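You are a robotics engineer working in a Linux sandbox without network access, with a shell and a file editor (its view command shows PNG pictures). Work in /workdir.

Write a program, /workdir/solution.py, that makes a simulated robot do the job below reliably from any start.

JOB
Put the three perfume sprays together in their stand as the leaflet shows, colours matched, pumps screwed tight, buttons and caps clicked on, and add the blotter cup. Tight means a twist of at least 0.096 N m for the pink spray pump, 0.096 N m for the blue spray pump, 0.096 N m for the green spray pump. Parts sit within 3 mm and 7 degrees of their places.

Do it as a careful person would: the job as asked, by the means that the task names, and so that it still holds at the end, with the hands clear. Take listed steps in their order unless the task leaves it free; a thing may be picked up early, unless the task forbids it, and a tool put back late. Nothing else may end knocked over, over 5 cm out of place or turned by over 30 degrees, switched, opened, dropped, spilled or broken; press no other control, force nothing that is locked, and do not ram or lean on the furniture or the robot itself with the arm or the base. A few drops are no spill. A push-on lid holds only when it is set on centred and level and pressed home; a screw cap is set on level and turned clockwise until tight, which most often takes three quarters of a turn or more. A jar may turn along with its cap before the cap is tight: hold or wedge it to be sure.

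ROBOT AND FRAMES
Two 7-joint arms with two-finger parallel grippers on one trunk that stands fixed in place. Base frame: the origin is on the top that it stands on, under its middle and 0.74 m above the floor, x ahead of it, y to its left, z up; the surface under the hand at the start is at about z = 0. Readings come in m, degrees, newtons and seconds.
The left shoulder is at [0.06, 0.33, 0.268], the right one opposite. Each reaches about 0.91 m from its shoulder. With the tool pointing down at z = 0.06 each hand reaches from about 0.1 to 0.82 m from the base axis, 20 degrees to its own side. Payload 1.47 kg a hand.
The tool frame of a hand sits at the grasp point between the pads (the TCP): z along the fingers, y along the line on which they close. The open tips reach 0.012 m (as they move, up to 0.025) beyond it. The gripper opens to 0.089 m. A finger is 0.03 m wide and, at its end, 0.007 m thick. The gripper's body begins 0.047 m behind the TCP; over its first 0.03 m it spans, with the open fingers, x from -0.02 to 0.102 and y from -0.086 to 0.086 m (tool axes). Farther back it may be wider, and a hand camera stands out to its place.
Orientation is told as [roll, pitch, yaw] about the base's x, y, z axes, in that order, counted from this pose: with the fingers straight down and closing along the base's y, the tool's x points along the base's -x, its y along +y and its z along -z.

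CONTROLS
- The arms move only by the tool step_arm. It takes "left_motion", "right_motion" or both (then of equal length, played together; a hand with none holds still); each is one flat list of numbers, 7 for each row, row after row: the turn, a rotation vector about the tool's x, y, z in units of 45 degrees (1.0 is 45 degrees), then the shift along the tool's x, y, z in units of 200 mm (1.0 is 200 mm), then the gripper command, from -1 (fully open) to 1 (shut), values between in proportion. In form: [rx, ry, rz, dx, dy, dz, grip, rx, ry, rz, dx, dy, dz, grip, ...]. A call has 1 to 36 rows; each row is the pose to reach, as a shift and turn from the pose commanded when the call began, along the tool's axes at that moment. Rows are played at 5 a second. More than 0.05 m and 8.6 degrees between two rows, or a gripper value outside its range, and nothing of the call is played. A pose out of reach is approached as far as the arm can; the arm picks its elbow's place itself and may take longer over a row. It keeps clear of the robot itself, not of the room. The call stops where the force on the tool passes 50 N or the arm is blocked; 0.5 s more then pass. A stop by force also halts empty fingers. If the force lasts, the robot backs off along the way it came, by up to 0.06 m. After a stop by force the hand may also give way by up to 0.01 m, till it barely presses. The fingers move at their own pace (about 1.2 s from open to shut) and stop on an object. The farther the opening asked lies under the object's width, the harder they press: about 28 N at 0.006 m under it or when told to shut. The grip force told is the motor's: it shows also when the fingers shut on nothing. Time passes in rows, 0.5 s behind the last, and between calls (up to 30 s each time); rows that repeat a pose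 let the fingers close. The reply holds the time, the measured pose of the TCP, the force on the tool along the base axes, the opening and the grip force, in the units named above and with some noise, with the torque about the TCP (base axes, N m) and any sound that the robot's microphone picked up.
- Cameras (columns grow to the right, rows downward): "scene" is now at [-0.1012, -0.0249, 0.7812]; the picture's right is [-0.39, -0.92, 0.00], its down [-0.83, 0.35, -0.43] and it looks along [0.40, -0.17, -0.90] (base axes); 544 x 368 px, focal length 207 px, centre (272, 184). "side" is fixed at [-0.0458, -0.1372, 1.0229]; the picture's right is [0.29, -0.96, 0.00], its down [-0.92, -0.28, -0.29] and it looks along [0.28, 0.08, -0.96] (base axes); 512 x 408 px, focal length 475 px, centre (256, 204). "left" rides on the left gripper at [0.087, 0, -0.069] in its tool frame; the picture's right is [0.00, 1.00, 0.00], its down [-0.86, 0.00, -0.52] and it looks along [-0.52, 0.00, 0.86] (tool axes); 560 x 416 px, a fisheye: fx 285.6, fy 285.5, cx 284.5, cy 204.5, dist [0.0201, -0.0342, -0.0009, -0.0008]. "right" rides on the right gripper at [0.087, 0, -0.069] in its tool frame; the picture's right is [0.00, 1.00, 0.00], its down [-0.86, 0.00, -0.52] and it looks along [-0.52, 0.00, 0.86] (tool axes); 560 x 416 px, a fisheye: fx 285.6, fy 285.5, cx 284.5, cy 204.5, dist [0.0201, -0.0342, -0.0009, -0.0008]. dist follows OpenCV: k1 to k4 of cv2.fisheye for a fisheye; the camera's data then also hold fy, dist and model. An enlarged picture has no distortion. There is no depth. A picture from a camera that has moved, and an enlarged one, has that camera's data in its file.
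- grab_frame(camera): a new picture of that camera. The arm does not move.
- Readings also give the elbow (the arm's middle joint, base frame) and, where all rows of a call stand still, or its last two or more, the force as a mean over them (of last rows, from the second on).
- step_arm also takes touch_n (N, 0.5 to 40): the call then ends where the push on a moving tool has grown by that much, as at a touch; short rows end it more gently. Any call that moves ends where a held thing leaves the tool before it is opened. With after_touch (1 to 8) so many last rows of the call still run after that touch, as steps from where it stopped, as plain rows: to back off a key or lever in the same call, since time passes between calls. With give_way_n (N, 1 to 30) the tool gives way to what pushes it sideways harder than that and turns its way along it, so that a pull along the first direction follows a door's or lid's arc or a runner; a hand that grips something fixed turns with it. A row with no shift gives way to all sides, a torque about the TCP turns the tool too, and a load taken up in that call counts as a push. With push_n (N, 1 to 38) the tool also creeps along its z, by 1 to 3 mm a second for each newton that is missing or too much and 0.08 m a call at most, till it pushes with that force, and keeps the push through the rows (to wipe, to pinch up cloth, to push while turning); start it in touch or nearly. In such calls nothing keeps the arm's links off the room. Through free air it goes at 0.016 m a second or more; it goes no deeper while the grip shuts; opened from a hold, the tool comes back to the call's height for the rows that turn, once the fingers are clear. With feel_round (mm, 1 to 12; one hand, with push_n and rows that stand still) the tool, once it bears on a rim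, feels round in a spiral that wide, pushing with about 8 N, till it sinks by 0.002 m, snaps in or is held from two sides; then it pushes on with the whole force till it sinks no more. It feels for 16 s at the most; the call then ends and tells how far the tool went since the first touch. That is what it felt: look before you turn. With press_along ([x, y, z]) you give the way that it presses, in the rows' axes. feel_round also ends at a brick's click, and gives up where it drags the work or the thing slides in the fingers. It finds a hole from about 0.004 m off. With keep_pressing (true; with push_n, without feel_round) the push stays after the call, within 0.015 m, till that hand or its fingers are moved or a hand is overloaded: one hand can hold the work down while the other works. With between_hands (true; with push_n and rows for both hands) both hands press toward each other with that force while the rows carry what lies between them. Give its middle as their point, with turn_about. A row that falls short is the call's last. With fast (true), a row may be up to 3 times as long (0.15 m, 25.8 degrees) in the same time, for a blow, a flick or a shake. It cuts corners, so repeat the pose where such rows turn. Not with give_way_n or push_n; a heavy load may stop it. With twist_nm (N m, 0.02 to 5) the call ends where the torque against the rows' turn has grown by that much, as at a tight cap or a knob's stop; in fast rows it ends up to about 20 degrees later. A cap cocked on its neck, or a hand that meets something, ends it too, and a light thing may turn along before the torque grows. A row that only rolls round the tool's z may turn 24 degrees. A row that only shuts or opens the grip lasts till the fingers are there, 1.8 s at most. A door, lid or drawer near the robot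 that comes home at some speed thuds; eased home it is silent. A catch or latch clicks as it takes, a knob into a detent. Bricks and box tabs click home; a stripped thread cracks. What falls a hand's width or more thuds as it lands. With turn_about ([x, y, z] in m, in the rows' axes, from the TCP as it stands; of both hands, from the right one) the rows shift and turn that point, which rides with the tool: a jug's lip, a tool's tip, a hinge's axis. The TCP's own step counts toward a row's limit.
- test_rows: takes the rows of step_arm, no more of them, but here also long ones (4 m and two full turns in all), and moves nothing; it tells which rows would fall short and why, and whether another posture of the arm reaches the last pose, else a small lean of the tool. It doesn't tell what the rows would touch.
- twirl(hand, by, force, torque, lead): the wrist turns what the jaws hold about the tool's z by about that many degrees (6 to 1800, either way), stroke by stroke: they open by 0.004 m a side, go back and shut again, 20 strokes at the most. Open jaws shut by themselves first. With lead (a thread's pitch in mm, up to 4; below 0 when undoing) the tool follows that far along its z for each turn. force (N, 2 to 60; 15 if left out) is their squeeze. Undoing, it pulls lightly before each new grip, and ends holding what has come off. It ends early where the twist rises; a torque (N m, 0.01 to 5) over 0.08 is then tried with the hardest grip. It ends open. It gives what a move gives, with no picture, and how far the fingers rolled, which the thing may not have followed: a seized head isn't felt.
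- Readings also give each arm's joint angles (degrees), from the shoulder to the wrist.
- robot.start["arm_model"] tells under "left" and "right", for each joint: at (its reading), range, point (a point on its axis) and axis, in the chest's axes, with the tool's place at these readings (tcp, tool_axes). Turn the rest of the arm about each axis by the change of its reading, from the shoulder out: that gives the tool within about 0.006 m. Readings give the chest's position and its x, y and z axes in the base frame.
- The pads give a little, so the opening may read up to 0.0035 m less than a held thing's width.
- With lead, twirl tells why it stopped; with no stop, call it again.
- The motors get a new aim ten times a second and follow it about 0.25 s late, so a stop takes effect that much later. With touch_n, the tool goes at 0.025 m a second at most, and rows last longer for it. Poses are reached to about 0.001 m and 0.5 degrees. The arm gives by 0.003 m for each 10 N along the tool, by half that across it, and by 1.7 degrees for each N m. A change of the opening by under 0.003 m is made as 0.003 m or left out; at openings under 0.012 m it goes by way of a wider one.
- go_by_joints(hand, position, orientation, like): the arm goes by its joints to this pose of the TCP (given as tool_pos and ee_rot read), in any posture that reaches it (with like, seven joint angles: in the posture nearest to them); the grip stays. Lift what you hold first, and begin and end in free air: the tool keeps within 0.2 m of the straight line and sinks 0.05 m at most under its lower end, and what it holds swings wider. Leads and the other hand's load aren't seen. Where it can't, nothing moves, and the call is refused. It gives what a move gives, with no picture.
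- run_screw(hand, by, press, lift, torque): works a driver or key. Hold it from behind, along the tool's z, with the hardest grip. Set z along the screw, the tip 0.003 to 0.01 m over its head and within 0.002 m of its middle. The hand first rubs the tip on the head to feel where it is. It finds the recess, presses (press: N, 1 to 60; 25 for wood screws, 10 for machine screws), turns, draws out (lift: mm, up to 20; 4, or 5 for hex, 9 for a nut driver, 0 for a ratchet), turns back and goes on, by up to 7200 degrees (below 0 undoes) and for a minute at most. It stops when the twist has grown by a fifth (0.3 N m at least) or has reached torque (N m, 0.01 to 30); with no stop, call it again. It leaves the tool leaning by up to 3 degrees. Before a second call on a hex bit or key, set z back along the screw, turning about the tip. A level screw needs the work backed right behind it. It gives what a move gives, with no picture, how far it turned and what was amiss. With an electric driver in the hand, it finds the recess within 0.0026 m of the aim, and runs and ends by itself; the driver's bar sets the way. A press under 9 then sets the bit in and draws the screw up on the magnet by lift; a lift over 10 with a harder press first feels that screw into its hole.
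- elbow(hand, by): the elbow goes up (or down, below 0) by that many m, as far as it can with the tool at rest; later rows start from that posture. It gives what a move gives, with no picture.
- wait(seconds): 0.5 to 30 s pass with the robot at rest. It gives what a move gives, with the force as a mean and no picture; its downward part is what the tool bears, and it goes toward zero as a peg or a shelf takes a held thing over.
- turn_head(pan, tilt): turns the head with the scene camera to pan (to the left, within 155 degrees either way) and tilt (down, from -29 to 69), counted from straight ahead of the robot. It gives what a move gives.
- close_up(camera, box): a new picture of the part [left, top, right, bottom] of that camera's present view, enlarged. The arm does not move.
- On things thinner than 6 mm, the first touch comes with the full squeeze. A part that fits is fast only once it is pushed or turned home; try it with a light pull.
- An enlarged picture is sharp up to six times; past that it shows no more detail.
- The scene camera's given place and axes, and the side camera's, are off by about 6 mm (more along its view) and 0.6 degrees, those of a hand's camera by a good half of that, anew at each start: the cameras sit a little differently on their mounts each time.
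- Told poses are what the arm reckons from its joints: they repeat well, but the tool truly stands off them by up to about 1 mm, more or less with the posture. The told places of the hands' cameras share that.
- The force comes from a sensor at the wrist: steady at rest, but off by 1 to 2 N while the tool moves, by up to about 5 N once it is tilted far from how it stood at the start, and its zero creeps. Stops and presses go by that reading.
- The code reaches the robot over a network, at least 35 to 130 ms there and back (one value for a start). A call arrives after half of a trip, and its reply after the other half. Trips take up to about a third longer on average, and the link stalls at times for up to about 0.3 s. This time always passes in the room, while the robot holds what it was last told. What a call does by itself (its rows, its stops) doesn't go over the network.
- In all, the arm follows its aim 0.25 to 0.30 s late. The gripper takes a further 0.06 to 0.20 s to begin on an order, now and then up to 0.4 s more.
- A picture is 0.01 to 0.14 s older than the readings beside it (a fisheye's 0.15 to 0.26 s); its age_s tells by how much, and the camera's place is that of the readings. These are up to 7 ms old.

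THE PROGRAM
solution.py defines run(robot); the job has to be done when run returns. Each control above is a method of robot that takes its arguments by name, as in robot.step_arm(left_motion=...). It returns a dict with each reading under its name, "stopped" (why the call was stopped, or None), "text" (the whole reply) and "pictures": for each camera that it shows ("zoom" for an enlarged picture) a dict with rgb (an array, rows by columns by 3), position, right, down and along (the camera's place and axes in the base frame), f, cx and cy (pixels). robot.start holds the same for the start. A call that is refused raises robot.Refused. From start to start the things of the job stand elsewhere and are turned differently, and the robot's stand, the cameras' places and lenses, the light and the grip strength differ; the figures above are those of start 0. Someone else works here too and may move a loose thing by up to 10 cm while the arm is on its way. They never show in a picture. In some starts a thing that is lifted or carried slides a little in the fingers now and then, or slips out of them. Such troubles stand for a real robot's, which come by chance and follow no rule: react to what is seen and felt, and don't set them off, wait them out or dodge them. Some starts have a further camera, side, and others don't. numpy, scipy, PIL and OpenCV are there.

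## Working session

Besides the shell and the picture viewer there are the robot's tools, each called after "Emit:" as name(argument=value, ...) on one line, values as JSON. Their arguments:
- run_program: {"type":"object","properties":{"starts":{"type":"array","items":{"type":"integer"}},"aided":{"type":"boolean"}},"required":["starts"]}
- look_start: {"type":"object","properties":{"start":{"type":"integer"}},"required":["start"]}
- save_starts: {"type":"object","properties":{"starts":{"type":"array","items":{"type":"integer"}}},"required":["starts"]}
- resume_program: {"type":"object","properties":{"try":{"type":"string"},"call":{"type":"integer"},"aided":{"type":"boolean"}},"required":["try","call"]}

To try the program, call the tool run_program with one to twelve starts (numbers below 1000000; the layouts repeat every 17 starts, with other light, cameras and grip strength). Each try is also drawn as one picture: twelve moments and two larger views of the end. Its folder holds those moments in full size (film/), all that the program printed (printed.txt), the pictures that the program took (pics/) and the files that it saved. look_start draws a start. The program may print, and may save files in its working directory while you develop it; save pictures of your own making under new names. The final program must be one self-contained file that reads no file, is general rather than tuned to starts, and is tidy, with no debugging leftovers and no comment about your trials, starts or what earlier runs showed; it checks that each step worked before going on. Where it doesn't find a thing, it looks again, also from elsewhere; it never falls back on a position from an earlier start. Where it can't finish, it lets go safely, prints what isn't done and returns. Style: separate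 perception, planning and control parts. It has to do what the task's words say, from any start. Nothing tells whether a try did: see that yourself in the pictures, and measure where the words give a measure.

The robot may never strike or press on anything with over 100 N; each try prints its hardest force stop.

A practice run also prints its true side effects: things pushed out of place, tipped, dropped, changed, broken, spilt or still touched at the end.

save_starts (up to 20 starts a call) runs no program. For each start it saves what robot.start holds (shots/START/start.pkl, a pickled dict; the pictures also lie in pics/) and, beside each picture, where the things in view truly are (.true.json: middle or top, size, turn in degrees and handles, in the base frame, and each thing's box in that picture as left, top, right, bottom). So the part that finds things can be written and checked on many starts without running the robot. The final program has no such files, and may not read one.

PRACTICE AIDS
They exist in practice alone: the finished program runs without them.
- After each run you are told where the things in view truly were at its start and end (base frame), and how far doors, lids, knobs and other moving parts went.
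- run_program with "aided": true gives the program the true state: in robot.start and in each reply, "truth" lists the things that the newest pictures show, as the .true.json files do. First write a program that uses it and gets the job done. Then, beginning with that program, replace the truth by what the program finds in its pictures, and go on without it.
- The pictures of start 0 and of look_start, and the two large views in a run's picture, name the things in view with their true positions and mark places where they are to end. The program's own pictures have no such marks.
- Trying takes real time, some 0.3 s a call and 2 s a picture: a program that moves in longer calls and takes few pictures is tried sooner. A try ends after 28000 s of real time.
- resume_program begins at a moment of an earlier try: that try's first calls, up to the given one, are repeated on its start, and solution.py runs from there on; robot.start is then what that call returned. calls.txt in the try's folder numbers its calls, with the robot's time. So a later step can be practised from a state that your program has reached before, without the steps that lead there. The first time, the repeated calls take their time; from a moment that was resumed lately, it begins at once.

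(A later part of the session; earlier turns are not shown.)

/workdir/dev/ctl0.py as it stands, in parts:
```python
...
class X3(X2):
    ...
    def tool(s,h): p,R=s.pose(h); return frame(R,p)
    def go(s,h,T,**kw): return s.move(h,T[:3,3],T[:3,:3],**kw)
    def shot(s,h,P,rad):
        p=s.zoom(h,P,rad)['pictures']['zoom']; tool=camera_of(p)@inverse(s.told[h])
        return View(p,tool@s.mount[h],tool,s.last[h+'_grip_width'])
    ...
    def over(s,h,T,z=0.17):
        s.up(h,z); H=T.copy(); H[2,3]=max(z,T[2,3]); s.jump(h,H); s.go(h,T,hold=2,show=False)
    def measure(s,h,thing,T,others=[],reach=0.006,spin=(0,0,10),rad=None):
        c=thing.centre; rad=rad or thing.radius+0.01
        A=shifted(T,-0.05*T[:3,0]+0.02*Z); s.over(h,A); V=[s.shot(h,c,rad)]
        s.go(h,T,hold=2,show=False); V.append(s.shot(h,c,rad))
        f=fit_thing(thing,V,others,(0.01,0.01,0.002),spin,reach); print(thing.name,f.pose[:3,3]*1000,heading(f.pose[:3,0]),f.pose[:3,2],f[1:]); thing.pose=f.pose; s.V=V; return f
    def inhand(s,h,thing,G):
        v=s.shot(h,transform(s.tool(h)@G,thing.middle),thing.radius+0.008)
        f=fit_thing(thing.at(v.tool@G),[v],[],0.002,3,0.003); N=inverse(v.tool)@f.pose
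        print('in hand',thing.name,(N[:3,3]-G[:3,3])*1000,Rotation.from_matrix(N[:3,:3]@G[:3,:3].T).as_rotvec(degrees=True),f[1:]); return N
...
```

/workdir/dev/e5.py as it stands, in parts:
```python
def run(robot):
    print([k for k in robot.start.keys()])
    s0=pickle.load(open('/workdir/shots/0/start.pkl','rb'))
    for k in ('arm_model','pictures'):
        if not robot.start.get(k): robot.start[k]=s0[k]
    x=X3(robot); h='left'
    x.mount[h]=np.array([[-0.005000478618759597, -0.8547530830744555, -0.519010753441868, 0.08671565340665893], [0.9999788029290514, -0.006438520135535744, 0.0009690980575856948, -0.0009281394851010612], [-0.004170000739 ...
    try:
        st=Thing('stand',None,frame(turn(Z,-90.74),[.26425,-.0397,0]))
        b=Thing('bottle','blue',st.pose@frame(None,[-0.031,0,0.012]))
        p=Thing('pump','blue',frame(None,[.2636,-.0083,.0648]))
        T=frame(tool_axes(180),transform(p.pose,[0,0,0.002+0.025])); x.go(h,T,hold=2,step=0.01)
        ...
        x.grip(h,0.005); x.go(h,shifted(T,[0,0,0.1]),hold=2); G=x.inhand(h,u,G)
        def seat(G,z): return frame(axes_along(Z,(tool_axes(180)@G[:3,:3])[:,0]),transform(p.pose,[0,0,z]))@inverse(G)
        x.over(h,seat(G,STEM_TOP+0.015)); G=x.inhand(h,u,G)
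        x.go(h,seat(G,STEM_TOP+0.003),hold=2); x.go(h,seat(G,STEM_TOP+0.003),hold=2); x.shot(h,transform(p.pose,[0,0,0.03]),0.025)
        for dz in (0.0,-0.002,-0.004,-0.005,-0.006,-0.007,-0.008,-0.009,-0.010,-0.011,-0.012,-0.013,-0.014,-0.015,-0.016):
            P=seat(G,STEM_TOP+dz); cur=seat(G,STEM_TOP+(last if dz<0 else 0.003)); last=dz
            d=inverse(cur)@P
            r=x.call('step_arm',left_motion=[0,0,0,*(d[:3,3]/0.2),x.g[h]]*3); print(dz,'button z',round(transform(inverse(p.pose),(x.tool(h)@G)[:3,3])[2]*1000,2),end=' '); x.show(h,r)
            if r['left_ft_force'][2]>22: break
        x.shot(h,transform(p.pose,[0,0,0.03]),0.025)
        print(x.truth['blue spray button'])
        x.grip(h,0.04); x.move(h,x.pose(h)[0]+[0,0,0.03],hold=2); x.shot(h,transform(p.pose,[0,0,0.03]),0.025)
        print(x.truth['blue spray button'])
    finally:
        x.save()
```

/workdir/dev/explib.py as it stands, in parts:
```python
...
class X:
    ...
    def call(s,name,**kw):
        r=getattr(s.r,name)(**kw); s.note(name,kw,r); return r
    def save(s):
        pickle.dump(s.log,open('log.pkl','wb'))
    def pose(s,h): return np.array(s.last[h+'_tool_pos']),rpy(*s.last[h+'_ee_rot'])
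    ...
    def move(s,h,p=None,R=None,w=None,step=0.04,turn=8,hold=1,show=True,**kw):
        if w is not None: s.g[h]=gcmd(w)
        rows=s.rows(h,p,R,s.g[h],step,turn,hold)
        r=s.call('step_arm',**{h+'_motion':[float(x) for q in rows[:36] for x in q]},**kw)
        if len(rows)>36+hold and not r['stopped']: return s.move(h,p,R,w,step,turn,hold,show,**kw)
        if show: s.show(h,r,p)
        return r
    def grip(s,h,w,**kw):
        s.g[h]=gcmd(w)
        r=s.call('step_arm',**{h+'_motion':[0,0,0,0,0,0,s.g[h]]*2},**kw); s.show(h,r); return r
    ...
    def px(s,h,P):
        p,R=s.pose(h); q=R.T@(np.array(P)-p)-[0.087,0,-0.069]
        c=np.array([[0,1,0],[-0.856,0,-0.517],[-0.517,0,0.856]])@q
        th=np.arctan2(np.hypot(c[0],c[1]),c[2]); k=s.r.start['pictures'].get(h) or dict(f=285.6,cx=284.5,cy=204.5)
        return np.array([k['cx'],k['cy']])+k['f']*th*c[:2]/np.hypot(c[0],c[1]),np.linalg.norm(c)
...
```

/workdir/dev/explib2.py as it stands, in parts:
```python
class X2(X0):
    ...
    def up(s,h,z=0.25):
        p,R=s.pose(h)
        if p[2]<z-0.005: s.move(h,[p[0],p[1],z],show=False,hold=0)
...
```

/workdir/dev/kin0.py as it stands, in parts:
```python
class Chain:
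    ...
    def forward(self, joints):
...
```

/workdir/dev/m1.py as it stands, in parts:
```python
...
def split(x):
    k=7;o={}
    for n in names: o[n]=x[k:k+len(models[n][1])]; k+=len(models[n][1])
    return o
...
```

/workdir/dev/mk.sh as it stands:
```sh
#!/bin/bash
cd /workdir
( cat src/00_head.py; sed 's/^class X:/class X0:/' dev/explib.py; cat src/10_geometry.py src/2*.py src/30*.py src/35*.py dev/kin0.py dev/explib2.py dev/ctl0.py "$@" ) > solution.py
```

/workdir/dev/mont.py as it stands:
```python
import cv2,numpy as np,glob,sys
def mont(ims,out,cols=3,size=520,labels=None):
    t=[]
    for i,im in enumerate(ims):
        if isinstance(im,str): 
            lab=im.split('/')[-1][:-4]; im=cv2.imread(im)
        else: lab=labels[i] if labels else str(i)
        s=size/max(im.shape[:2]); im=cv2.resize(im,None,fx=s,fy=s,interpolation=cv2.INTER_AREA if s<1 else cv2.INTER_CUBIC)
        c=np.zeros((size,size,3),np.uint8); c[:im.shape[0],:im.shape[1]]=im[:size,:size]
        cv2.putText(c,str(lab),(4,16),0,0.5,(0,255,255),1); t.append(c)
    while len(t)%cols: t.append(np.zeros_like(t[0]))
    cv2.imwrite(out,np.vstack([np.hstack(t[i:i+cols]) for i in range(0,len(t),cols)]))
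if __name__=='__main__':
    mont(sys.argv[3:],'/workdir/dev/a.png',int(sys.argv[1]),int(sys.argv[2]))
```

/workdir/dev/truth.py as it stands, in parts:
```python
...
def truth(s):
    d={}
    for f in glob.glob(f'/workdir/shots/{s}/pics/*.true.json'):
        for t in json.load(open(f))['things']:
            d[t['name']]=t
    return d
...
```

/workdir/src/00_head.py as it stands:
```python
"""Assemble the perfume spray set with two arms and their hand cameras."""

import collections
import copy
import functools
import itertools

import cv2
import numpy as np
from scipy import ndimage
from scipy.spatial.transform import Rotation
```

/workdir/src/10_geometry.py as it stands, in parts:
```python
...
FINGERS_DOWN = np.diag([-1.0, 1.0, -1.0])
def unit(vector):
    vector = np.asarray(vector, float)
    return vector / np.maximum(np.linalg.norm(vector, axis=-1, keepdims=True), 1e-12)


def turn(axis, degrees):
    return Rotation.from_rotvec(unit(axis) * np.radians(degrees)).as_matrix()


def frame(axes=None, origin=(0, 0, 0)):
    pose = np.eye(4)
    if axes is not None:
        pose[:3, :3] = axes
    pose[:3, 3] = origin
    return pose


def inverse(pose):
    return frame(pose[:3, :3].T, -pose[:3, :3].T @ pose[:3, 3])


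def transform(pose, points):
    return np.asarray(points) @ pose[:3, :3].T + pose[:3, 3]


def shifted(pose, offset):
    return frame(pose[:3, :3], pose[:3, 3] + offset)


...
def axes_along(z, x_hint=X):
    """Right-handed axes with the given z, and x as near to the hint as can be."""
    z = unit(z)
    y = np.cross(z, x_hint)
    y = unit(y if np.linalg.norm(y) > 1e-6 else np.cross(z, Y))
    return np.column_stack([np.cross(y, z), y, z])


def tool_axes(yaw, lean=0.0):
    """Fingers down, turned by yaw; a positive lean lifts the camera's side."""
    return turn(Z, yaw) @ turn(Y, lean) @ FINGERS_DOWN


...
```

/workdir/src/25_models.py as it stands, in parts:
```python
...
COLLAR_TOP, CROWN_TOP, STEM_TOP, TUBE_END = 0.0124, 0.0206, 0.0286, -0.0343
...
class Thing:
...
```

View /workdir/dev/a.png

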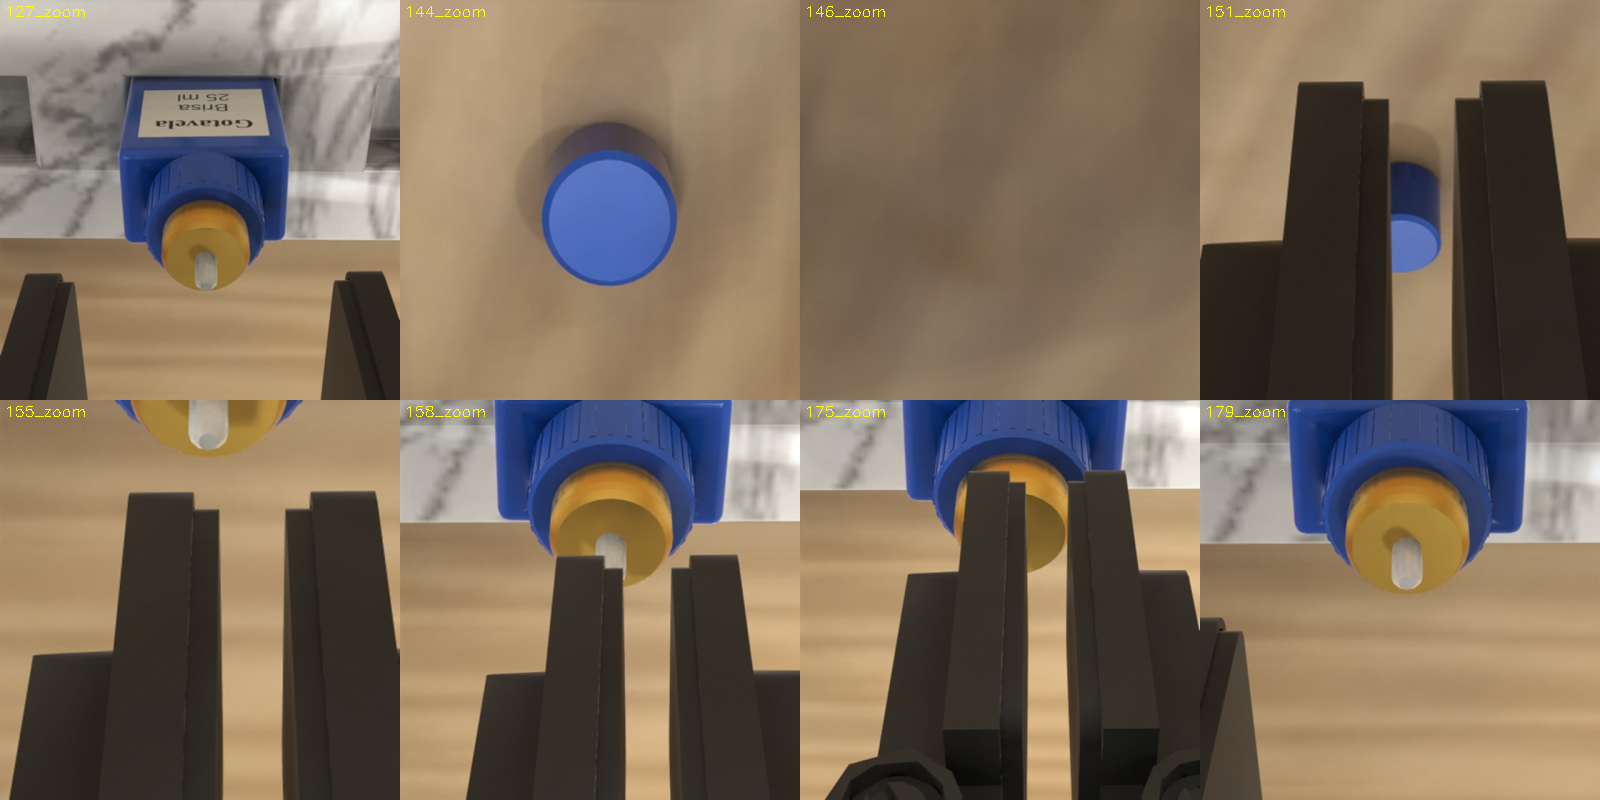

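```bash
cd /workdir && sed -n '94,122p' runs/008_start0/calls.txt | tr '\n' ';'; cat > dev/e6.py <<'EOF'
def setup(robot):
    s0=pickle.load(open('/workdir/shots/0/start.pkl','rb'))
    for k in ('arm_model','pictures'):
        if not robot.start.get(k): robot.start[k]=s0[k]
    x=X3(robot); h='left'
    x.mount[h]=np.array([[-0.005000478618759597, -0.8547530830744555, -0.519010753441868, 0.08671565340665893], [0.9999788029290514, -0.006438520135535744, 0.0009690980575856948, -0.0009281394851010612], [-0.004170000739117885, -0.5189949059799881, 0.8547671604949845, -0.07012410327704142], [0.0, 0.0, 0.0, 1.0]])
    return x,h
def run(robot):
    x,h=setup(robot)
    try:
        st=Thing('stand',None,frame(turn(Z,-90.74),[.26425,-.0397,0]))
        b=Thing('bottle','blue',st.pose@frame(None,[-0.031,0,0.012]))
        p=Thing('pump','blue',frame(None,[.2636,-.0083,.0646]))
        x.grip(h,0.04); x.up(h,0.17)
        def seat(G,z): return frame(axes_along(Z,(tool_axes(180)@G[:3,:3])[:,0]),transform(p.pose,[0,0,z]))@inverse(G)
        for u,yaw,tipz,z0,zs in ((Thing('button','blue',frame(None,[.154,-.087,0])),150,0.003,STEM_TOP,0.014),(Thing('cap','blue',frame(None,[.153,.252,0])),250,0.012,0.025,0.019)):
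            if u.kind=='cap': u=Thing('cap','pink',frame(None,[.386,.026,0])); yaw=180
            T=frame(tool_axes(yaw),u.pose[:3,3]+[0,0,0.0255+tipz])
            x.measure(h,u,shifted(T,[0,0,.03]),reach=0.003,spin=(0,0,0))
            T=frame(tool_axes(yaw),u.pose[:3,3]*[1,1,0]+[0,0,0.025+tipz]); x.go(h,T,hold=2,step=0.01); G=inverse(x.tool(h))@frame(None,u.pose[:3,3]*[1,1,0])
            x.grip(h,0.005 if u.kind=='button' else 0.016); x.go(h,shifted(T,[0,0,0.1]),hold=2); G=x.inhand(h,u,G)
            x.over(h,seat(G,STEM_TOP+0.025)); G=x.inhand(h,u,G)
            x.go(h,seat(G,z0+0.003),hold=2); x.go(h,seat(G,z0+0.003),hold=2); x.shot(h,transform(p.pose,[0,0,0.03]),0.025)
            for k in range(1,26):
                r=x.call('step_arm',left_motion=[0,0,0,0,0,0.001/0.2,x.g[h]]*3); 
                print(k,u.kind,'z',round(transform(inverse(p.pose),(x.tool(h)@G)[:3,3])[2]*1000,2),r['left_mean force'],r['left_grip_width'],r['stopped'],[l for l in r['text'].split('\n') if not l.startswith(('left','right','t:','chest','head p'))])
                if r['left_ft_force'][2]>24: break
            x.shot(h,transform(p.pose,[0,0,0.03]),0.025)
            print(x.truth.get(u.name.replace(' ',' spray ')))
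            x.grip(h,0.04); x.move(h,x.pose(h)[0]+[0,0,0.03],hold=2); x.shot(h,transform(p.pose,[0,0,0.03]),0.025)
            print(x.truth.get(u.name.replace(' ',' spray ')))
    finally:
        x.save()
EOF
dev/mk.sh dev/e6.py
```

```text
94 170.0 s step_arm;95 170.1 s close_up;96 171.5 s step_arm;97 173.5 s step_arm;98 190.5 s twirl;99 194.5 s step_arm;100 195.3 s step_arm;101 196.3 s go_by_joints;102 197.6 s step_arm;103 197.6 s close_up;104 199.0 s step_arm;105 199.1 s close_up;106 201.2 s step_arm;107 202.8 s step_arm;108 204.3 s wait;109 205.6 s step_arm;110 206.8 s step_arm;111 207.9 s step_arm;112 209.1 s step_arm;113 210.4 s step_arm;114 211.6 s step_arm;115 213.0 s step_arm;116 214.2 s step_arm;117 215.0 s step_arm;118 216.8 s go_by_joints;119 218.4 s step_arm;120 218.4 s close_up;121 219.8 s step_arm;122 219.9 s close_up;
```

Emit:
resume_program(try="008_start0", call=151, aided=true)

```text
start 0: the program ran to its end; ended at 355 s after 92 calls; force stops 0; side effects: none; picture: runs/009_start0/film.png
truly, at the start (base frame, m): marble perfume stand middle [0.264, -0.039, 0.014], turned -91.0 degrees; pink perfume bottle middle [0.17, 0.154, 0.031], turned -72.0 degrees; blue perfume bottle middle [0.189, 0.094, 0.031], turned 40.0 degrees; green perfume bottle middle [0.359, 0.218, 0.031], turned 145.0 degrees; blotter cup middle [0.155, -0.216, 0.042], turned 121.0 degrees; pink spray pump middle [0.391, -0.346, 0.012], turned 102.0 degrees; pink spray button middle [0.436, -0.032, 0.007], turned 153.0 degrees; pink spray cap middle [0.386, 0.026, 0.014], turned 84.0 degrees; blue spray pump middle [0.165, 0.019, 0.012], turned 129.0 degrees; blue spray button middle [0.186, -0.17, 0.007], turned -105.0 degrees; blue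 spray cap middle [0.153, 0.252, 0.014], turned 29.0 degrees; green spray pump middle [0.184, -0.286, 0.012], turned 33.0 degrees; green spray button middle [0.307, -0.391, 0.007], turned 161.0 degrees; green spray cap middle [0.454, 0.251, 0.014], turned -77.0 degrees; perfume spray leaflet middle [0.571, -0.009, 0.133], turned -86.0 degrees; pump holder middle [0.328, -0.25, 0.025], turned -87.0 degrees
truly, at the end (base frame, m): marble perfume stand middle [0.264, -0.039, 0.014], turned -91.0 degrees; pink perfume bottle middle [0.17, 0.154, 0.031], turned -72.0 degrees; blue perfume bottle middle [0.264, -0.008, 0.043], turned -91.0 degrees; green perfume bottle middle [0.359, 0.218, 0.031], turned 145.0 degrees; blotter cup middle [0.156, -0.217, 0.042], turned 121.0 degrees; pink spray pump middle [0.391, -0.346, 0.012], turned 102.0 degrees; pink spray button middle [0.436, -0.032, 0.007], turned 153.0 degrees; pink spray cap middle [0.264, -0.009, 0.092], turned 78.0 degrees; blue spray pump middle [0.264, -0.008, 0.062], turned 1.0 degrees; blue spray button middle [0.264, -0.008, 0.096], turned -73.0 degrees; blue spray cap middle [0.153, 0.252, 0.014], turned 29.0 degrees; green spray pump middle [0.184, -0.286, 0.012], turned 33.0 degrees; green spray button middle [0.307, -0.391, 0.007], turned 161.0 degrees; green spray cap middle [0.454, 0.251, 0.014], turned -77.0 degrees; pump holder middle [0.328, -0.25, 0.025], turned -87.0 degrees; yellow eyeshadow pan middle [0.306, -0.434, 0.008], turned -90.0 degrees
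0.02, 0.01, -0.02] w 0.0237 27.4 J [46, 15, -3, 134, 2, 31, 42]  
55 t 315.7 l [0.3861, 0.0252, 0.1376] [0.1, -0.1, 179.7] F [0.2, -0.2, -0.1] M [0.02, 0.04, -0.01] w 0.0237 27.6 J [46, 3, -3, 130, 0, 48, 42]  
in hand pink cap [-0.2424 -0.6462 -0.2422] [ 0.4282 -0.1812  0.1003] (np.float64(1.0), 43)
in hand pink cap [ 0.0372  0.0249 -0.0991] [-0.4535 -0.2331 -0.1731] (np.float64(1.0), 43)
61 t 320.3 l [0.2624, -0.0083, 0.1291] [0.3, 0.3, -179.9] F [-0.3, 0.0, 0.0] M [0.0, -0.04, -0.01] w 0.0237 27.5 J [57, -6, 2, 142, 0, 44, 59]  
62 t 321.5 l [0.2633, -0.009, 0.1291] [-0.2, 0.5, -179.8] F [0.0, 0.1, 0.0] M [-0.02, 0.01, 0.0] w 0.0237 27.4 J [57, -6, 2, 141, 0, 45, 60]  
1 cap z 27.95 [-0.11, 0.04, -0.05] 0.0237 None []
2 cap z 26.85 [-0.11, -0.12, 0.0] 0.0237 None []
3 cap z 25.75 [-0.18, 0.1, 0.07] 0.0237 None []
4 cap z 25.05 [-0.15, 0.04, -0.06] 0.0237 None []
5 cap z 23.65 [0.08, 0.11, 0.08] 0.0237 None []
6 cap z 22.45 [0.3, 0.14, 0.27] 0.0237 None []
7 cap z 21.75 [0.2, 0.12, 0.3] 0.0237 None []
8 cap z 20.55 [-0.02, -0.08, 0.22] 0.0237 None []
9 cap z 19.35 [-0.09, -0.24, 0.27] 0.0237 None []
10 cap z 18.45 [-0.21, 0.02, 0.17] 0.0237 None []
11 cap z 17.25 [0.08, 0.26, 0.15] 0.0237 None []
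12 cap z 16.15 [0.07, 0.0, 0.23] 0.0237 None []
13 cap z 15.25 [0.0, -0.12, 0.12] 0.0237 None []
14 cap z 15.15 [-0.35, 0.35, 2.07] 0.0237 None []
15 cap z 15.15 [-0.71, 0.94, 4.36] 0.0237 None []
16 cap z 15.15 [-0.74, 0.97, 4.72] 0.0237 None []
17 cap z 14.95 [-1.33, 1.81, 8.06] 0.0237 None []
18 cap z 14.95 [-1.35, 2.84, 10.4] 0.0237 None []
19 cap z 14.75 [-1.59, 3.23, 10.77] 0.0237 None []
20 cap z 14.75 [-2.3, 4.79, 13.64] 0.0237 None []
21 cap z 14.65 [-2.04, 4.28, 14.59] 0.0237 None []
22 cap z 14.55 [-2.53, 5.94, 17.38] 0.0237 None []
23 cap z 14.75 [-2.12, 6.23, 18.99] 0.0237 None []
24 cap z 14.55 [-3.84, 6.39, 20.95] 0.0237 None []
25 cap z 13.95 [-3.04, 6.47, 22.1] 0.0237 None []
{'name': 'pink spray cap', 'centre': [0.265, -0.01, 0.092], 'size': [0.024, 0.024, 0.027], 'yaw': 83.0, 'tilt': 1, 'foot_top_z': [0.079, 0.106]}
90 t 353.5 l [0.2647, -0.0098, 0.115] [-0.1, 0.7, -179.8] F [0.1, 0.3, 0.0] M [-0.05, 0.02, -0.01] w 0.0399 0.1 J [56, -4, 3, 142, -1, 42, 60]  
91 t 354.7 l [0.2638, -0.0084, 0.135] [0.0, 0.5, -179.8] F [0.2, -0.2, -0.1] M [0.04, 0.03, -0.01] w 0.0399 0.0 J [56, -7, 3, 141, 0, 46, 59]  
{'name': 'pink spray cap', 'centre': [0.264, -0.009, 0.092], 'size': [0.024, 0.024, 0.027], 'yaw': 78.0, 'tilt': 0, 'foot_top_z': [0.079, 0.106]}
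```

```bash
cd /workdir && head -44 runs/009_start0/printed.txt | cut -c1-200; P=runs/009_start0/pics; python3 dev/mont.py 5 320 $(ls $P/*zoom.png | tail -13 | sed -n '2,6p;9,13p')
```

```text
1 t 253.9 l [0.2661, -0.0121, 0.1463] [0.6, 1.2, 180.0] F [0.2, -0.1, 0.1] M [0.02, 0.03, -0.02] w 0.0399 0.0 J [55, -8, 4, 140, 0, 46, 59]  
blue button [153.9459 -87.4865  -0.6379] 2.9516276422686577e-12 [-0.  0.  1.] (np.float64(0.7214285714285714), 140)
8 t 261.2 l [0.1536, -0.0873, 0.0276] [0.2, 0.0, 150.1] F [-0.1, -0.4, 0.4] M [0.07, -0.02, -0.01] w 0.0399 0.0 J [78, 14, -1, 138, 1, 28, 47]  
9 t 263.0 l [0.1536, -0.0873, 0.0276] [0.2, 0.0, 150.1] F [0.1, -0.5, 0.5] M [0.08, 0.02, -0.01] w 0.0129 21.6 J [78, 14, -1, 138, 1, 28, 47]  
10 t 264.6 l [0.1547, -0.0874, 0.1285] [0.2, 0.0, 150.1] F [0.3, 0.0, -0.1] M [-0.01, 0.03, -0.02] w 0.0129 21.4 J [77, 0, 0, 134, 0, 45, 47]  
in hand blue button [-0.0593  0.0246 -0.008 ] [0.0295 0.3907 0.0012] (np.float64(0.6756756756756757), 37)
in hand blue button [-0.2041  0.0296  0.24  ] [-0.5001 -0.0723  0.0897] (np.float64(0.7567567567567568), 37)
16 t 269.5 l [0.2636, -0.0085, 0.1246] [-0.1, -0.6, -179.6] F [-0.1, -0.1, -0.2] M [0.01, -0.02, -0.01] w 0.0129 21.6 J [57, -5, 2, 141, 1, 44, 59]  
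17 t 270.7 l [0.2632, -0.0085, 0.1235] [0.1, -0.1, 179.9] F [-0.2, -0.5, 0.1] M [0.07, -0.04, -0.01] w 0.0129 21.5 J [57, -5, 2, 141, 0, 44, 58]  
1 button z 29.87 [-0.29, -0.25, 0.02] 0.0129 None []
2 button z 28.97 [-0.24, 0.3, 0.89] 0.0129 None []
3 button z 28.67 [-0.27, 0.66, 2.12] 0.0129 None []
4 button z 28.37 [-0.81, 0.88, 3.81] 0.0129 None []
5 button z 28.17 [-0.99, 1.04, 4.55] 0.0129 None []
6 button z 27.47 [-1.34, 1.74, 6.03] 0.0129 None []
7 button z 27.47 [-1.53, 2.08, 6.98] 0.0129 None []
8 button z 27.27 [-1.61, 2.56, 8.83] 0.0129 None []
9 button z 26.97 [-1.66, 2.7, 10.16] 0.0129 None []
10 button z 27.17 [-2.12, 3.09, 12.1] 0.0129 None []
11 button z 26.97 [-2.77, 3.77, 14.08] 0.0129 None []
12 button z 26.67 [-3.18, 4.57, 16.17] 0.0129 None []
13 button z 26.67 [-3.33, 4.8, 16.74] 0.0129 None []
14 button z 25.87 [-2.74, 5.03, 17.54] 0.0129 None []
15 button z 24.17 [-2.01, 4.65, 16.61] 0.0129 None []
16 button z 24.07 [-1.84, 4.93, 18.06] 0.0129 None []
17 button z 23.27 [-1.61, 4.98, 18.67] 0.0129 None []
18 button z 23.27 [-2.47, 5.71, 20.64] 0.0129 None []
19 button z 21.87 [-1.61, 5.37, 20.12] 0.0129 None []
20 button z 21.67 [-2.68, 6.3, 22.63] 0.0129 None []
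21 button z 20.47 [-2.5, 5.89, 22.4] 0.0129 None []
22 button z 20.57 [-1.34, 5.54, 22.39] 0.0129 None []
23 button z 20.47 [-2.46, 4.95, 24.03] 0.0129 None []
24 button z 20.07 [-2.73, 5.56, 25.43] 0.0129 None []
{'name': 'blue spray button', 'centre': [0.266, -0.011, 0.096], 'size': [0.013, 0.013, 0.013], 'yaw': -73.0, 'tilt': 11, 'foot_top_z': [0.089, 0.104]}
44 t 302.3 l [0.2657, -0.011, 0.1127] [0.2, 0.2, 179.8] F [-0.1, 0.0, 0.0] M [-0.01, 0.0, -0.01] w 0.0399 0.0 J [56, -3, 2, 142, 0, 41, 59]  
45 t 303.5 l [0.2635, -0.0092, 0.1294] [-0.3, 0.0, 179.8] F [0.0, -0.1, -0.2] M [0.01, -0.01, -0.01] w 0.0399 0.1 J [56, -6, 3, 141, 0, 45, 59]  
{'name': 'blue spray button', 'centre': [0.264, -0.008, 0.096], 'size': [0.013, 0.013, 0.013], 'yaw': -72.0, 'tilt': 6, 'foot_top_z': [0.089, 0.103]}
pink cap [386.057   25.7447   0.6108] -4.029046974589381e-12 [-0.  0.  1.] (np.float64(1.0), 140)
53 t 312.0 l [0.3856, 0.0263, 0.0369] [0.0, 0.0, -179.8] F [0.0, -0.2, -0.1] M [0.02, 0.01, -0.02] w 0.0399 0.2 J [46, 15, -3, 134, 2, 31, 42]  
54 t 314.1 l [0.3857, 0.0263, 0.037] [0.0, 0.0, -179.8] F [0.0, -0.2, -0.1] M [0.02, 0.01, -0.02] w 0.0237 27.4 J [46, 15, -3, 134, 2, 31, 42]  
55 t 315.7 l [0.3861, 0.0252, 0.1376] [0.1, -0.1, 179.7] F [0.2, -0.2, -0.1] M [0.02, 0.04, -0.01] w 0.0237 27.6 J [46, 3, -3, 130, 0, 48, 42]  
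in hand pink cap [-0.2424 -0.6462 -0.2422] [ 0.4282 -0.1812  0.1003] (np.float64(1.0), 43)
in hand pink cap [ 0.0372  0.0249 -0.0991] [-0.4535 -0.2331 -0.1731] (np.float64(1.0), 43)
61 t 320.3 l [0.2624, -0.0083, 0.1291] [0.3, 0.3, -179.9] F [-0.3, 0.0, 0.0] M [0.0, -0.04, -0.01] w 0.0237 27.5 J [57, -6, 2, 142, 0, 44, 59]  
```

View /workdir/dev/a.png

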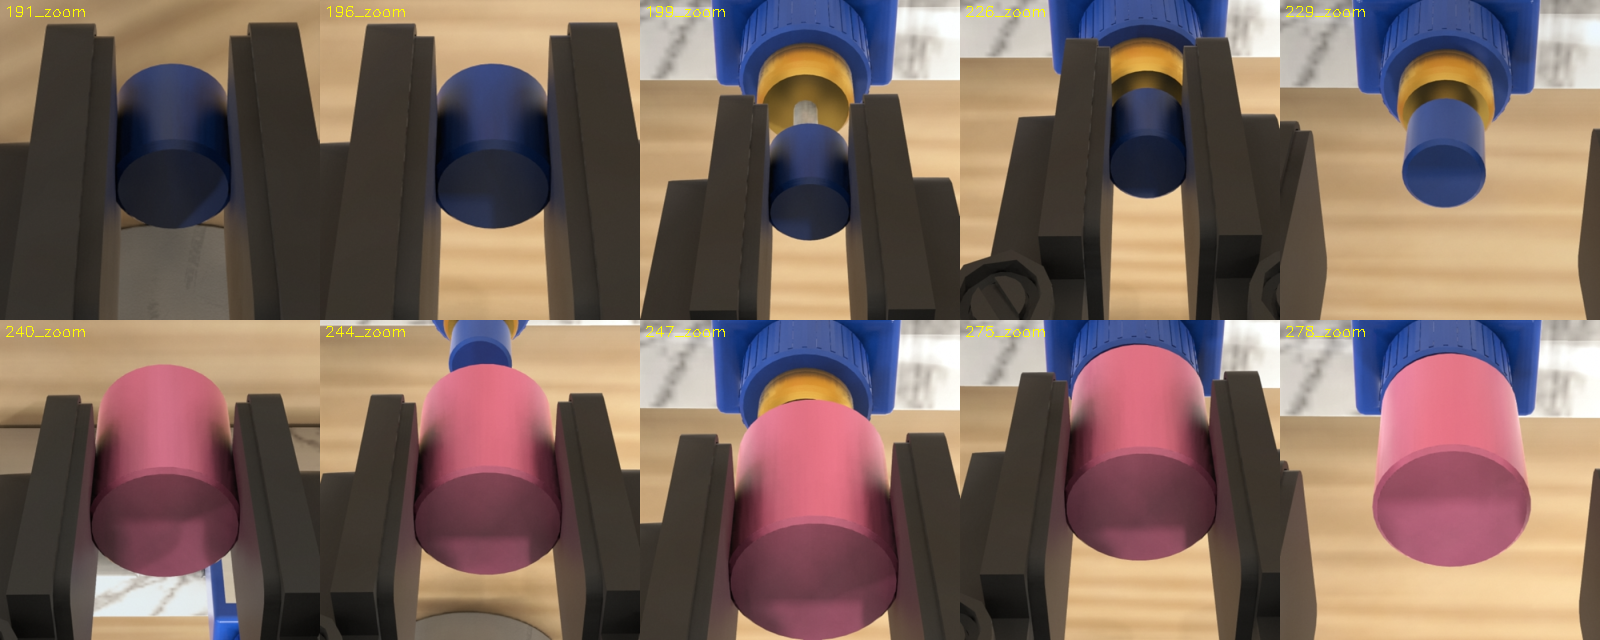

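```bash
cd /workdir && python3 - <<'EOF'
s=open('dev/e6.py').read()
open('dev/setup0.py','w').write(s[:s.index('def run')]+'''
def brief(x,h,r,tag=''):
    print(tag,'t',r['t'],r[h+'_tool_pos'],r[h+'_ee_rot'],'F',r.get(h+'_mean force') or r[h+'_ft_force'],'M',r[h+'_wrist_torque'],r[h+'_grip_width'],r['stopped'],[l for l in r['text'].split('\\n') if not l.startswith(('left','right','t:','chest','head p','stopped in'))])
''')
EOF
cat > dev/e7.py <<'EOF'
def run(robot):
    x,h=setup(robot)
    try:
        p=Thing('pump','blue',frame(None,[.2638,-.0083,.0646]))
        x.move(h,[.2638,-.0083,0.14],tool_axes(180),hold=2); x.grip(h,0.0)
        x.move(h,[.2638,-.0083,0.132],tool_axes(180),hold=2)
        x.move(h,[.2638,-.0083,0.120],tool_axes(180),step=0.001,hold=0,touch_n=2)
        print(x.truth['blue spray button'])
        for n in (8,14,20,26,32,38):
            r=x.call('step_arm',left_motion=[0,0,0,0,0,0,1]*12,push_n=n); brief(x,h,r,n)
            x.shot(h,transform(p.pose,[0,0,0.03]),0.025); print(x.truth['blue spray button'])
            if 'click' in r['text']: break
        x.move(h,[.2638,-.0083,0.14],tool_axes(180),w=0.03,hold=2); x.shot(h,transform(p.pose,[0,0,0.03]),0.025); print(x.truth['blue spray button'])
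    finally:
        x.save()
EOF
dev/mk.sh dev/setup0.py dev/e7.py; sed -n '194,198p' runs/009_start0/calls.txt
```

```text
194 299.8 s close_up
195 302.3 s step_arm
196 303.5 s step_arm
197 303.6 s close_up
198 304.6 s step_arm
```

Emit:
resume_program(try="009_start0", call=196, aided=true)

```text
start 0: the program ran to its end; ended at 329 s after 18 calls; force stops 0; side effects: sp button blue is still touched; picture: runs/010_start0/film.png
truly, at the start (base frame, m): marble perfume stand middle [0.264, -0.039, 0.014], turned -91.0 degrees; pink perfume bottle middle [0.17, 0.154, 0.031], turned -72.0 degrees; blue perfume bottle middle [0.189, 0.094, 0.031], turned 40.0 degrees; green perfume bottle middle [0.359, 0.218, 0.031], turned 145.0 degrees; blotter cup middle [0.155, -0.216, 0.042], turned 121.0 degrees; pink spray pump middle [0.391, -0.346, 0.012], turned 102.0 degrees; pink spray button middle [0.436, -0.032, 0.007], turned 153.0 degrees; pink spray cap middle [0.386, 0.026, 0.014], turned 84.0 degrees; blue spray pump middle [0.165, 0.019, 0.012], turned 129.0 degrees; blue spray button middle [0.186, -0.17, 0.007], turned -105.0 degrees; blue spray cap middle [0.153, 0.252, 0.014], turned 29.0 degrees; green spray pump middle [0.184, -0.286, 0.012], turned 33.0 degrees; green spray button middle [0.307, -0.391, 0.007], turned 161.0 degrees; green spray cap middle [0.454, 0.251, 0.014], turned -77.0 degrees; perfume spray leaflet middle [0.571, -0.009, 0.133], turned -86.0 degrees; pump holder middle [0.328, -0.25, 0.025], turned -87.0 degrees
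truly, at the end (base frame, m): marble perfume stand middle [0.264, -0.039, 0.014], turned -91.0 degrees; pink perfume bottle middle [0.17, 0.154, 0.031], turned -72.0 degrees; blue perfume bottle middle [0.263, -0.008, 0.043], turned -91.0 degrees; green perfume bottle middle [0.359, 0.218, 0.031], turned 145.0 degrees; blotter cup middle [0.156, -0.217, 0.042], turned 121.0 degrees; pink spray pump middle [0.391, -0.346, 0.012], turned 102.0 degrees; pink spray button middle [0.436, -0.032, 0.007], turned 153.0 degrees; pink spray cap middle [0.386, 0.026, 0.014], turned 84.0 degrees; blue spray pump middle [0.263, -0.008, 0.062], turned 1.0 degrees; blue spray button middle [0.262, -0.01, 0.096], turned -72.0 degrees; blue spray cap middle [0.153, 0.252, 0.014], turned 29.0 degrees; green spray pump middle [0.184, -0.286, 0.012], turned 33.0 degrees; green spray button middle [0.307, -0.391, 0.007], turned 161.0 degrees; green spray cap middle [0.454, 0.251, 0.014], turned -77.0 degrees; pump holder middle [0.328, -0.25, 0.025], turned -87.0 degrees; yellow eyeshadow pan middle [0.306, -0.434, 0.008], turned -90.0 degrees
0.01] w 0.0 22.2 J [56, -7, 2, 140, 1, 47, 58]  
3 t 307.5 l [0.2635, -0.0089, 0.1319] [-0.3, 0.0, -179.7] F [0.1, 0.2, 0.3] M [-0.03, 0.02, 0.0] w 0.0 22.9 J [56, -6, 3, 140, 0, 46, 59]  
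4 t 309.6 l [0.2645, -0.0088, 0.1279] [-0.3, 0.0, -179.6] F [-0.1, -0.2, 0.5] M [0.01, 0.01, -0.01] w 0.0 21.8 J [56, -5, 3, 141, 0, 45, 59] stopped in row 8 (left hand): the force on the tool changed by as much as was asked; the commanded pose now lies on the row's line, as far along as the tool got 
{'name': 'blue spray button', 'centre': [0.265, -0.008, 0.096], 'size': [0.013, 0.013, 0.013], 'yaw': -72.0, 'tilt': 3, 'foot_top_z': [0.089, 0.103]}
8 t 312.6 [0.2653, -0.01, 0.1278] [0.0, 0.2, -179.9] F [-0.91, 1.57, 7.62] M [0.03, 0.04, -0.02] 0.0 None []
{'name': 'blue spray button', 'centre': [0.266, -0.009, 0.097], 'size': [0.013, 0.013, 0.013], 'yaw': -73.0, 'tilt': 2, 'foot_top_z': [0.09, 0.103]}
14 t 315.7 [0.2654, -0.0111, 0.1272] [0.3, 0.4, -179.9] F [-1.54, 2.21, 13.4] M [0.08, 0.06, -0.01] 0.0 None []
{'name': 'blue spray button', 'centre': [0.266, -0.009, 0.096], 'size': [0.013, 0.013, 0.013], 'yaw': -73.0, 'tilt': 8, 'foot_top_z': [0.089, 0.104]}
20 t 318.7 [0.2657, -0.0125, 0.127] [0.4, 0.4, -179.9] F [-3.02, 2.42, 19.32] M [0.08, 0.1, 0.01] 0.0 None []
{'name': 'blue spray button', 'centre': [0.266, -0.01, 0.096], 'size': [0.013, 0.013, 0.013], 'yaw': -72.0, 'tilt': 16, 'foot_top_z': [0.088, 0.104]}
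26 t 321.8 [0.2662, -0.0134, 0.1266] [0.4, 0.5, -179.9] F [-4.1, 4.23, 25.34] M [0.19, 0.11, 0.02] 0.0 None []
{'name': 'blue spray button', 'centre': [0.267, -0.01, 0.096], 'size': [0.013, 0.013, 0.013], 'yaw': -72.0, 'tilt': 20, 'foot_top_z': [0.087, 0.104]}
32 t 324.9 [0.267, -0.0148, 0.126] [0.7, 0.5, -179.9] F [-4.97, 4.6, 31.34] M [0.2, 0.18, 0.01] 0.0 None []
{'name': 'blue spray button', 'centre': [0.267, -0.011, 0.095], 'size': [0.013, 0.013, 0.013], 'yaw': -71.0, 'tilt': 24, 'foot_top_z': [0.086, 0.104]}
38 t 327.9 [0.2672, -0.0162, 0.1254] [1.0, 0.7, -179.9] F [-5.53, 4.8, 36.98] M [0.16, 0.16, 0.04] 0.0 None []
{'name': 'blue spray button', 'centre': [0.267, -0.011, 0.095], 'size': [0.013, 0.013, 0.013], 'yaw': -71.0, 'tilt': 24, 'foot_top_z': [0.086, 0.105]}
17 t 329.2 l [0.2627, -0.004, 0.1234] [-0.5, -0.4, -179.9] F [1.1, -1.9, 7.7] M [-0.14, -0.01, 0.01] w 0.0309 1.6 J [55, -6, 3, 142, 0, 44, 58]  
{'name': 'blue spray button', 'centre': [0.262, -0.01, 0.096], 'size': [0.013, 0.013, 0.013], 'yaw': -72.0, 'tilt': 16, 'foot_top_z': [0.087, 0.104]}
```

```bash
cd /workdir && cat > dev/comp.py <<'EOF'
import pickle,numpy as np
from scipy.spatial.transform import Rotation
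from scipy.optimize import nnls
np.set_printoptions(precision=3,suppress=True,linewidth=170)
exec(open('src/10_geometry.py').read()); exec(open('dev/kin0.py').read())
s0=pickle.load(open('shots/0/start.pkl','rb')); ch=Chain(s0,'left')
log=pickle.load(open('runs/009_start0/log.pkl','rb'))
def pose(r): return frame(Rotation.from_euler('xyz',r['left_ee_rot'],degrees=True).as_matrix()@FINGERS_DOWN,r['left_tool_pos'])
segs=[];cur=[]
for n,kw,r in log:
    m=kw.get('left_motion')
    if m and len(m)==21 and m[5]==0.005: cur.append(r)
    elif cur: segs.append(cur); cur=[]
A=[];B=[]
for si,seg in enumerate(segs):
    P0=pose(seg[0])
    for k,r in enumerate(seg):
        P=pose(r); cmd=P0[:3,3]+P0[:3,2]*0.001*k
        d=P[:3,3]-cmd; rot=Rotation.from_matrix(P[:3,:3]@P0[:3,:3].T).as_rotvec()
        _,ax,pt=ch.forward(np.radians(r['left_joint angles'])); J=np.hstack([np.cross(ax[0],P[:3,3]-pt[0]),ax[0]]).T
        W=np.r_[r['left_mean force'],r['left_wrist_torque']]; tau=J.T@W
        wt=np.r_[1,1,1,.1,.1,.1]
        A.append((J*tau)*wt[:,None]); B.append(np.r_[d,rot]*wt)
        if k%3==0: print(k,(d*1000),np.degrees(rot),W,tau)
A=np.vstack(A);B=np.concatenate(B)
c,res=nnls(A,B); print(1/np.maximum(c,1e-9),res/np.sqrt(len(B))*1000)
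for nm,k in (('eq',np.ones(7)),('men',1/np.array([1500,1500,1000,1000,1000,800,800]))):
    a=A@k; s=a@B/(a@a); print(nm,1/(s*k),np.std(B-a*s)*1000)
print((J*c)@J.T*1000)
EOF
python3 dev/comp.py
```

```text
0 [0. 0. 0.] [0. 0. 0.] [-0.29 -0.25  0.02  0.05 -0.05 -0.01] [ 0.159 -0.001  0.16  -0.019 -0.011 -0.    -0.01 ]
3 [0.205 0.005 1.5  ] [0. 0. 0.] [-0.81  0.88  3.81  0.05 -0.05  0.  ] [ 0.095 -1.318  0.093 -0.863 -0.019  0.015 -0.   ]
6 [ 0.01 -0.79  3.6 ] [0. 0. 0.] [-1.53  2.08  6.98  0.06 -0.03 -0.01] [ 0.106 -2.348  0.1   -1.379 -0.017  0.139 -0.012]
9 [ 0.516 -0.584  6.3  ] [ 0.2   -0.001 -0.1  ] [-2.12  3.09 12.1   0.1   0.02 -0.01] [ 0.099 -4.141  0.087 -2.662 -0.007  0.11  -0.01 ]
12 [ 0.821 -0.879  8.8  ] [ 0.2   -0.001 -0.1  ] [-3.33  4.8  16.74  0.11  0.04 -0.02] [ 0.17  -5.652  0.151 -3.406  0.013  0.291 -0.023]
15 [ 1.426 -1.674  9.2  ] [ 0.1 -0.1 -0.1] [-1.84  4.93 18.06  0.07  0.02 -0.02] [-0.365 -6.33  -0.369 -4.201 -0.139 -0.029 -0.018]
18 [ 1.831 -1.469 10.   ] [ 0.1 -0.2  0. ] [-1.61  5.37 20.12  0.13  0.09 -0.01] [-0.546 -7.013 -0.548 -4.698 -0.16  -0.032 -0.007]
21 [ 2.137 -2.363 11.7  ] [-0.001 -0.3    0.   ] [-1.34  5.54 22.39  0.19  0.06 -0.01] [-0.673 -7.896 -0.672 -5.473 -0.228 -0.19  -0.007]
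0 [0. 0. 0.] [0. 0. 0.] [-0.11  0.04 -0.05  0.02 -0.02  0.  ] [ 0.029  0.039  0.031  0.065 -0.01   0.033 -0.   ]
3 [-0.226  0.089  0.1  ] [0. 0. 0.] [-0.15  0.04 -0.06 -0.02 -0.03  0.  ] [ 0.043  0.007  0.043  0.038  0.002 -0.001  0.   ]
6 [ 0.048  0.179 -0.2  ] [0. 0. 0.] [ 0.2   0.12  0.3  -0.06  0.03  0.  ] [-0.092 -0.154 -0.094 -0.146  0.012 -0.059  0.   ]
9 [-0.178  0.368 -0.5  ] [0. 0. 0.] [-0.21  0.02  0.17  0.03 -0.03 -0.01] [ 0.077 -0.039  0.078  0.003 -0.016  0.028 -0.01 ]
12 [-0.405  0.658 -0.701] [0. 0. 0.] [ 0.   -0.12  0.12  0.02  0.   -0.01] [ 0.034 -0.046  0.034 -0.073 -0.008 -0.018 -0.01 ]
15 [-0.331  0.347  2.199] [0. 0. 0.] [-0.74  0.97  4.72  0.06  0.03 -0.01] [ 0.063 -1.611  0.057 -1.108  0.     0.006 -0.01 ]
18 [ 0.443 -0.263  4.799] [ 0.  -0.1 -0. ] [-1.59  3.23 10.77  0.12  0.02 -0.01] [-0.11  -3.605 -0.113 -2.202 -0.077  0.176 -0.012]
21 [ 1.517 -0.674  7.599] [ 0.001 -0.2    0.   ] [-2.53  5.94 17.38  0.2   0.09 -0.01] [-0.349 -5.705 -0.353 -3.244 -0.133  0.463 -0.014]
24 [ 1.391 -1.185  9.999] [-0.199 -0.301 -0.002] [-3.04  6.47 22.1   0.29  0.05  0.01] [-0.303 -7.417 -0.308 -4.589 -0.16   0.32   0.005]
[1.000e+09 3.052e+02 6.250e+02 1.000e+09 6.722e+01 6.890e+01 5.533e+01] 0.7332016471821713
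eq [603.35 603.35 603.35 603.35 603.35 603.35 603.35] 1.0953259576423422
men [759.452 759.452 506.301 506.301 506.301 405.041 405.041] 1.1941358146534886
[[ 0.548 -0.238  0.251 -1.32  -1.82  -0.523]
 [-0.238  0.824 -0.405  3.297  1.346 -0.248]
 [ 0.251 -0.405  0.603 -2.051 -1.295 -0.026]
 [-1.32   3.297 -2.051 14.893  4.865 -3.973]
 [-1.82   1.346 -1.295  4.865  9.591  6.513]
 [-0.523 -0.248 -0.026 -3.973  6.513 27.856]]
```

```bash
cd /workdir && cat >> dev/setup0.py <<'EOF'
def straight(x,h,top,g,dz=0.002,rho=0.45,gain=0.00035,truth=None,n=30):
    R=x.tool(h)[:3,:3]; ref=x.pose(h)[0].copy(); out=unit((ref-[0.06,0.33,0])*[1,1,0]); total=np.zeros(3); F=np.zeros(3); fix=np.zeros(3)
    for k in range(n):
        d=-Z*dz-out*rho*dz*(F[2]>0.7 or k==0)+fix; total+=d
        r=x.call('step_arm',left_motion=[0,0,0,*(R.T@d/0.2),g]*3); F=np.array(r['left_mean force']); e=x.pose(h)[0]-ref
        fix=(-0.7*e+gain*F)*[1,1,0]
        t=x.truth.get(truth) or {}
        print(k,'cmd',(total*1000).round(1),'moved',(e*1000).round(1),'F',F.round(1),[l for l in r['text'].split('\n') if not l.startswith(('left','right','t:','chest','head p'))])
        if F[2]>top or 'click' in r['text']: break
    r=x.call('step_arm',left_motion=[0,0,0,*(R.T@(-total*[1,1,0.5]*0.5)/0.2),g,0,0,0,*(R.T@(-total)/0.2),g,0,0,0,*(R.T@(-total)/0.2),g]); brief(x,h,r)
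EOF
cat > dev/e7.py <<'EOF'
def run(robot):
    x,h=setup(robot)
    try:
        p=Thing('pump','blue',frame(None,[.2638,-.0083,.0646]))
        x.move(h,[.2638,-.0083,0.14],tool_axes(180),hold=2); x.grip(h,0.0)
        x.move(h,[.2638,-.0083,0.132],tool_axes(180),hold=2)
        x.move(h,[.2638,-.0083,0.120],tool_axes(180),step=0.001,hold=0,touch_n=2)
        straight(x,h,36,1)
        x.move(h,[.2638,-.0083,0.14],tool_axes(180),w=0.03,hold=2); x.shot(h,transform(p.pose,[0,0,0.03]),0.025); print(x.truth['blue spray button'])
    finally:
        x.save()
EOF
dev/mk.sh dev/setup0.py dev/e7.py
```

```text
(no output)
```

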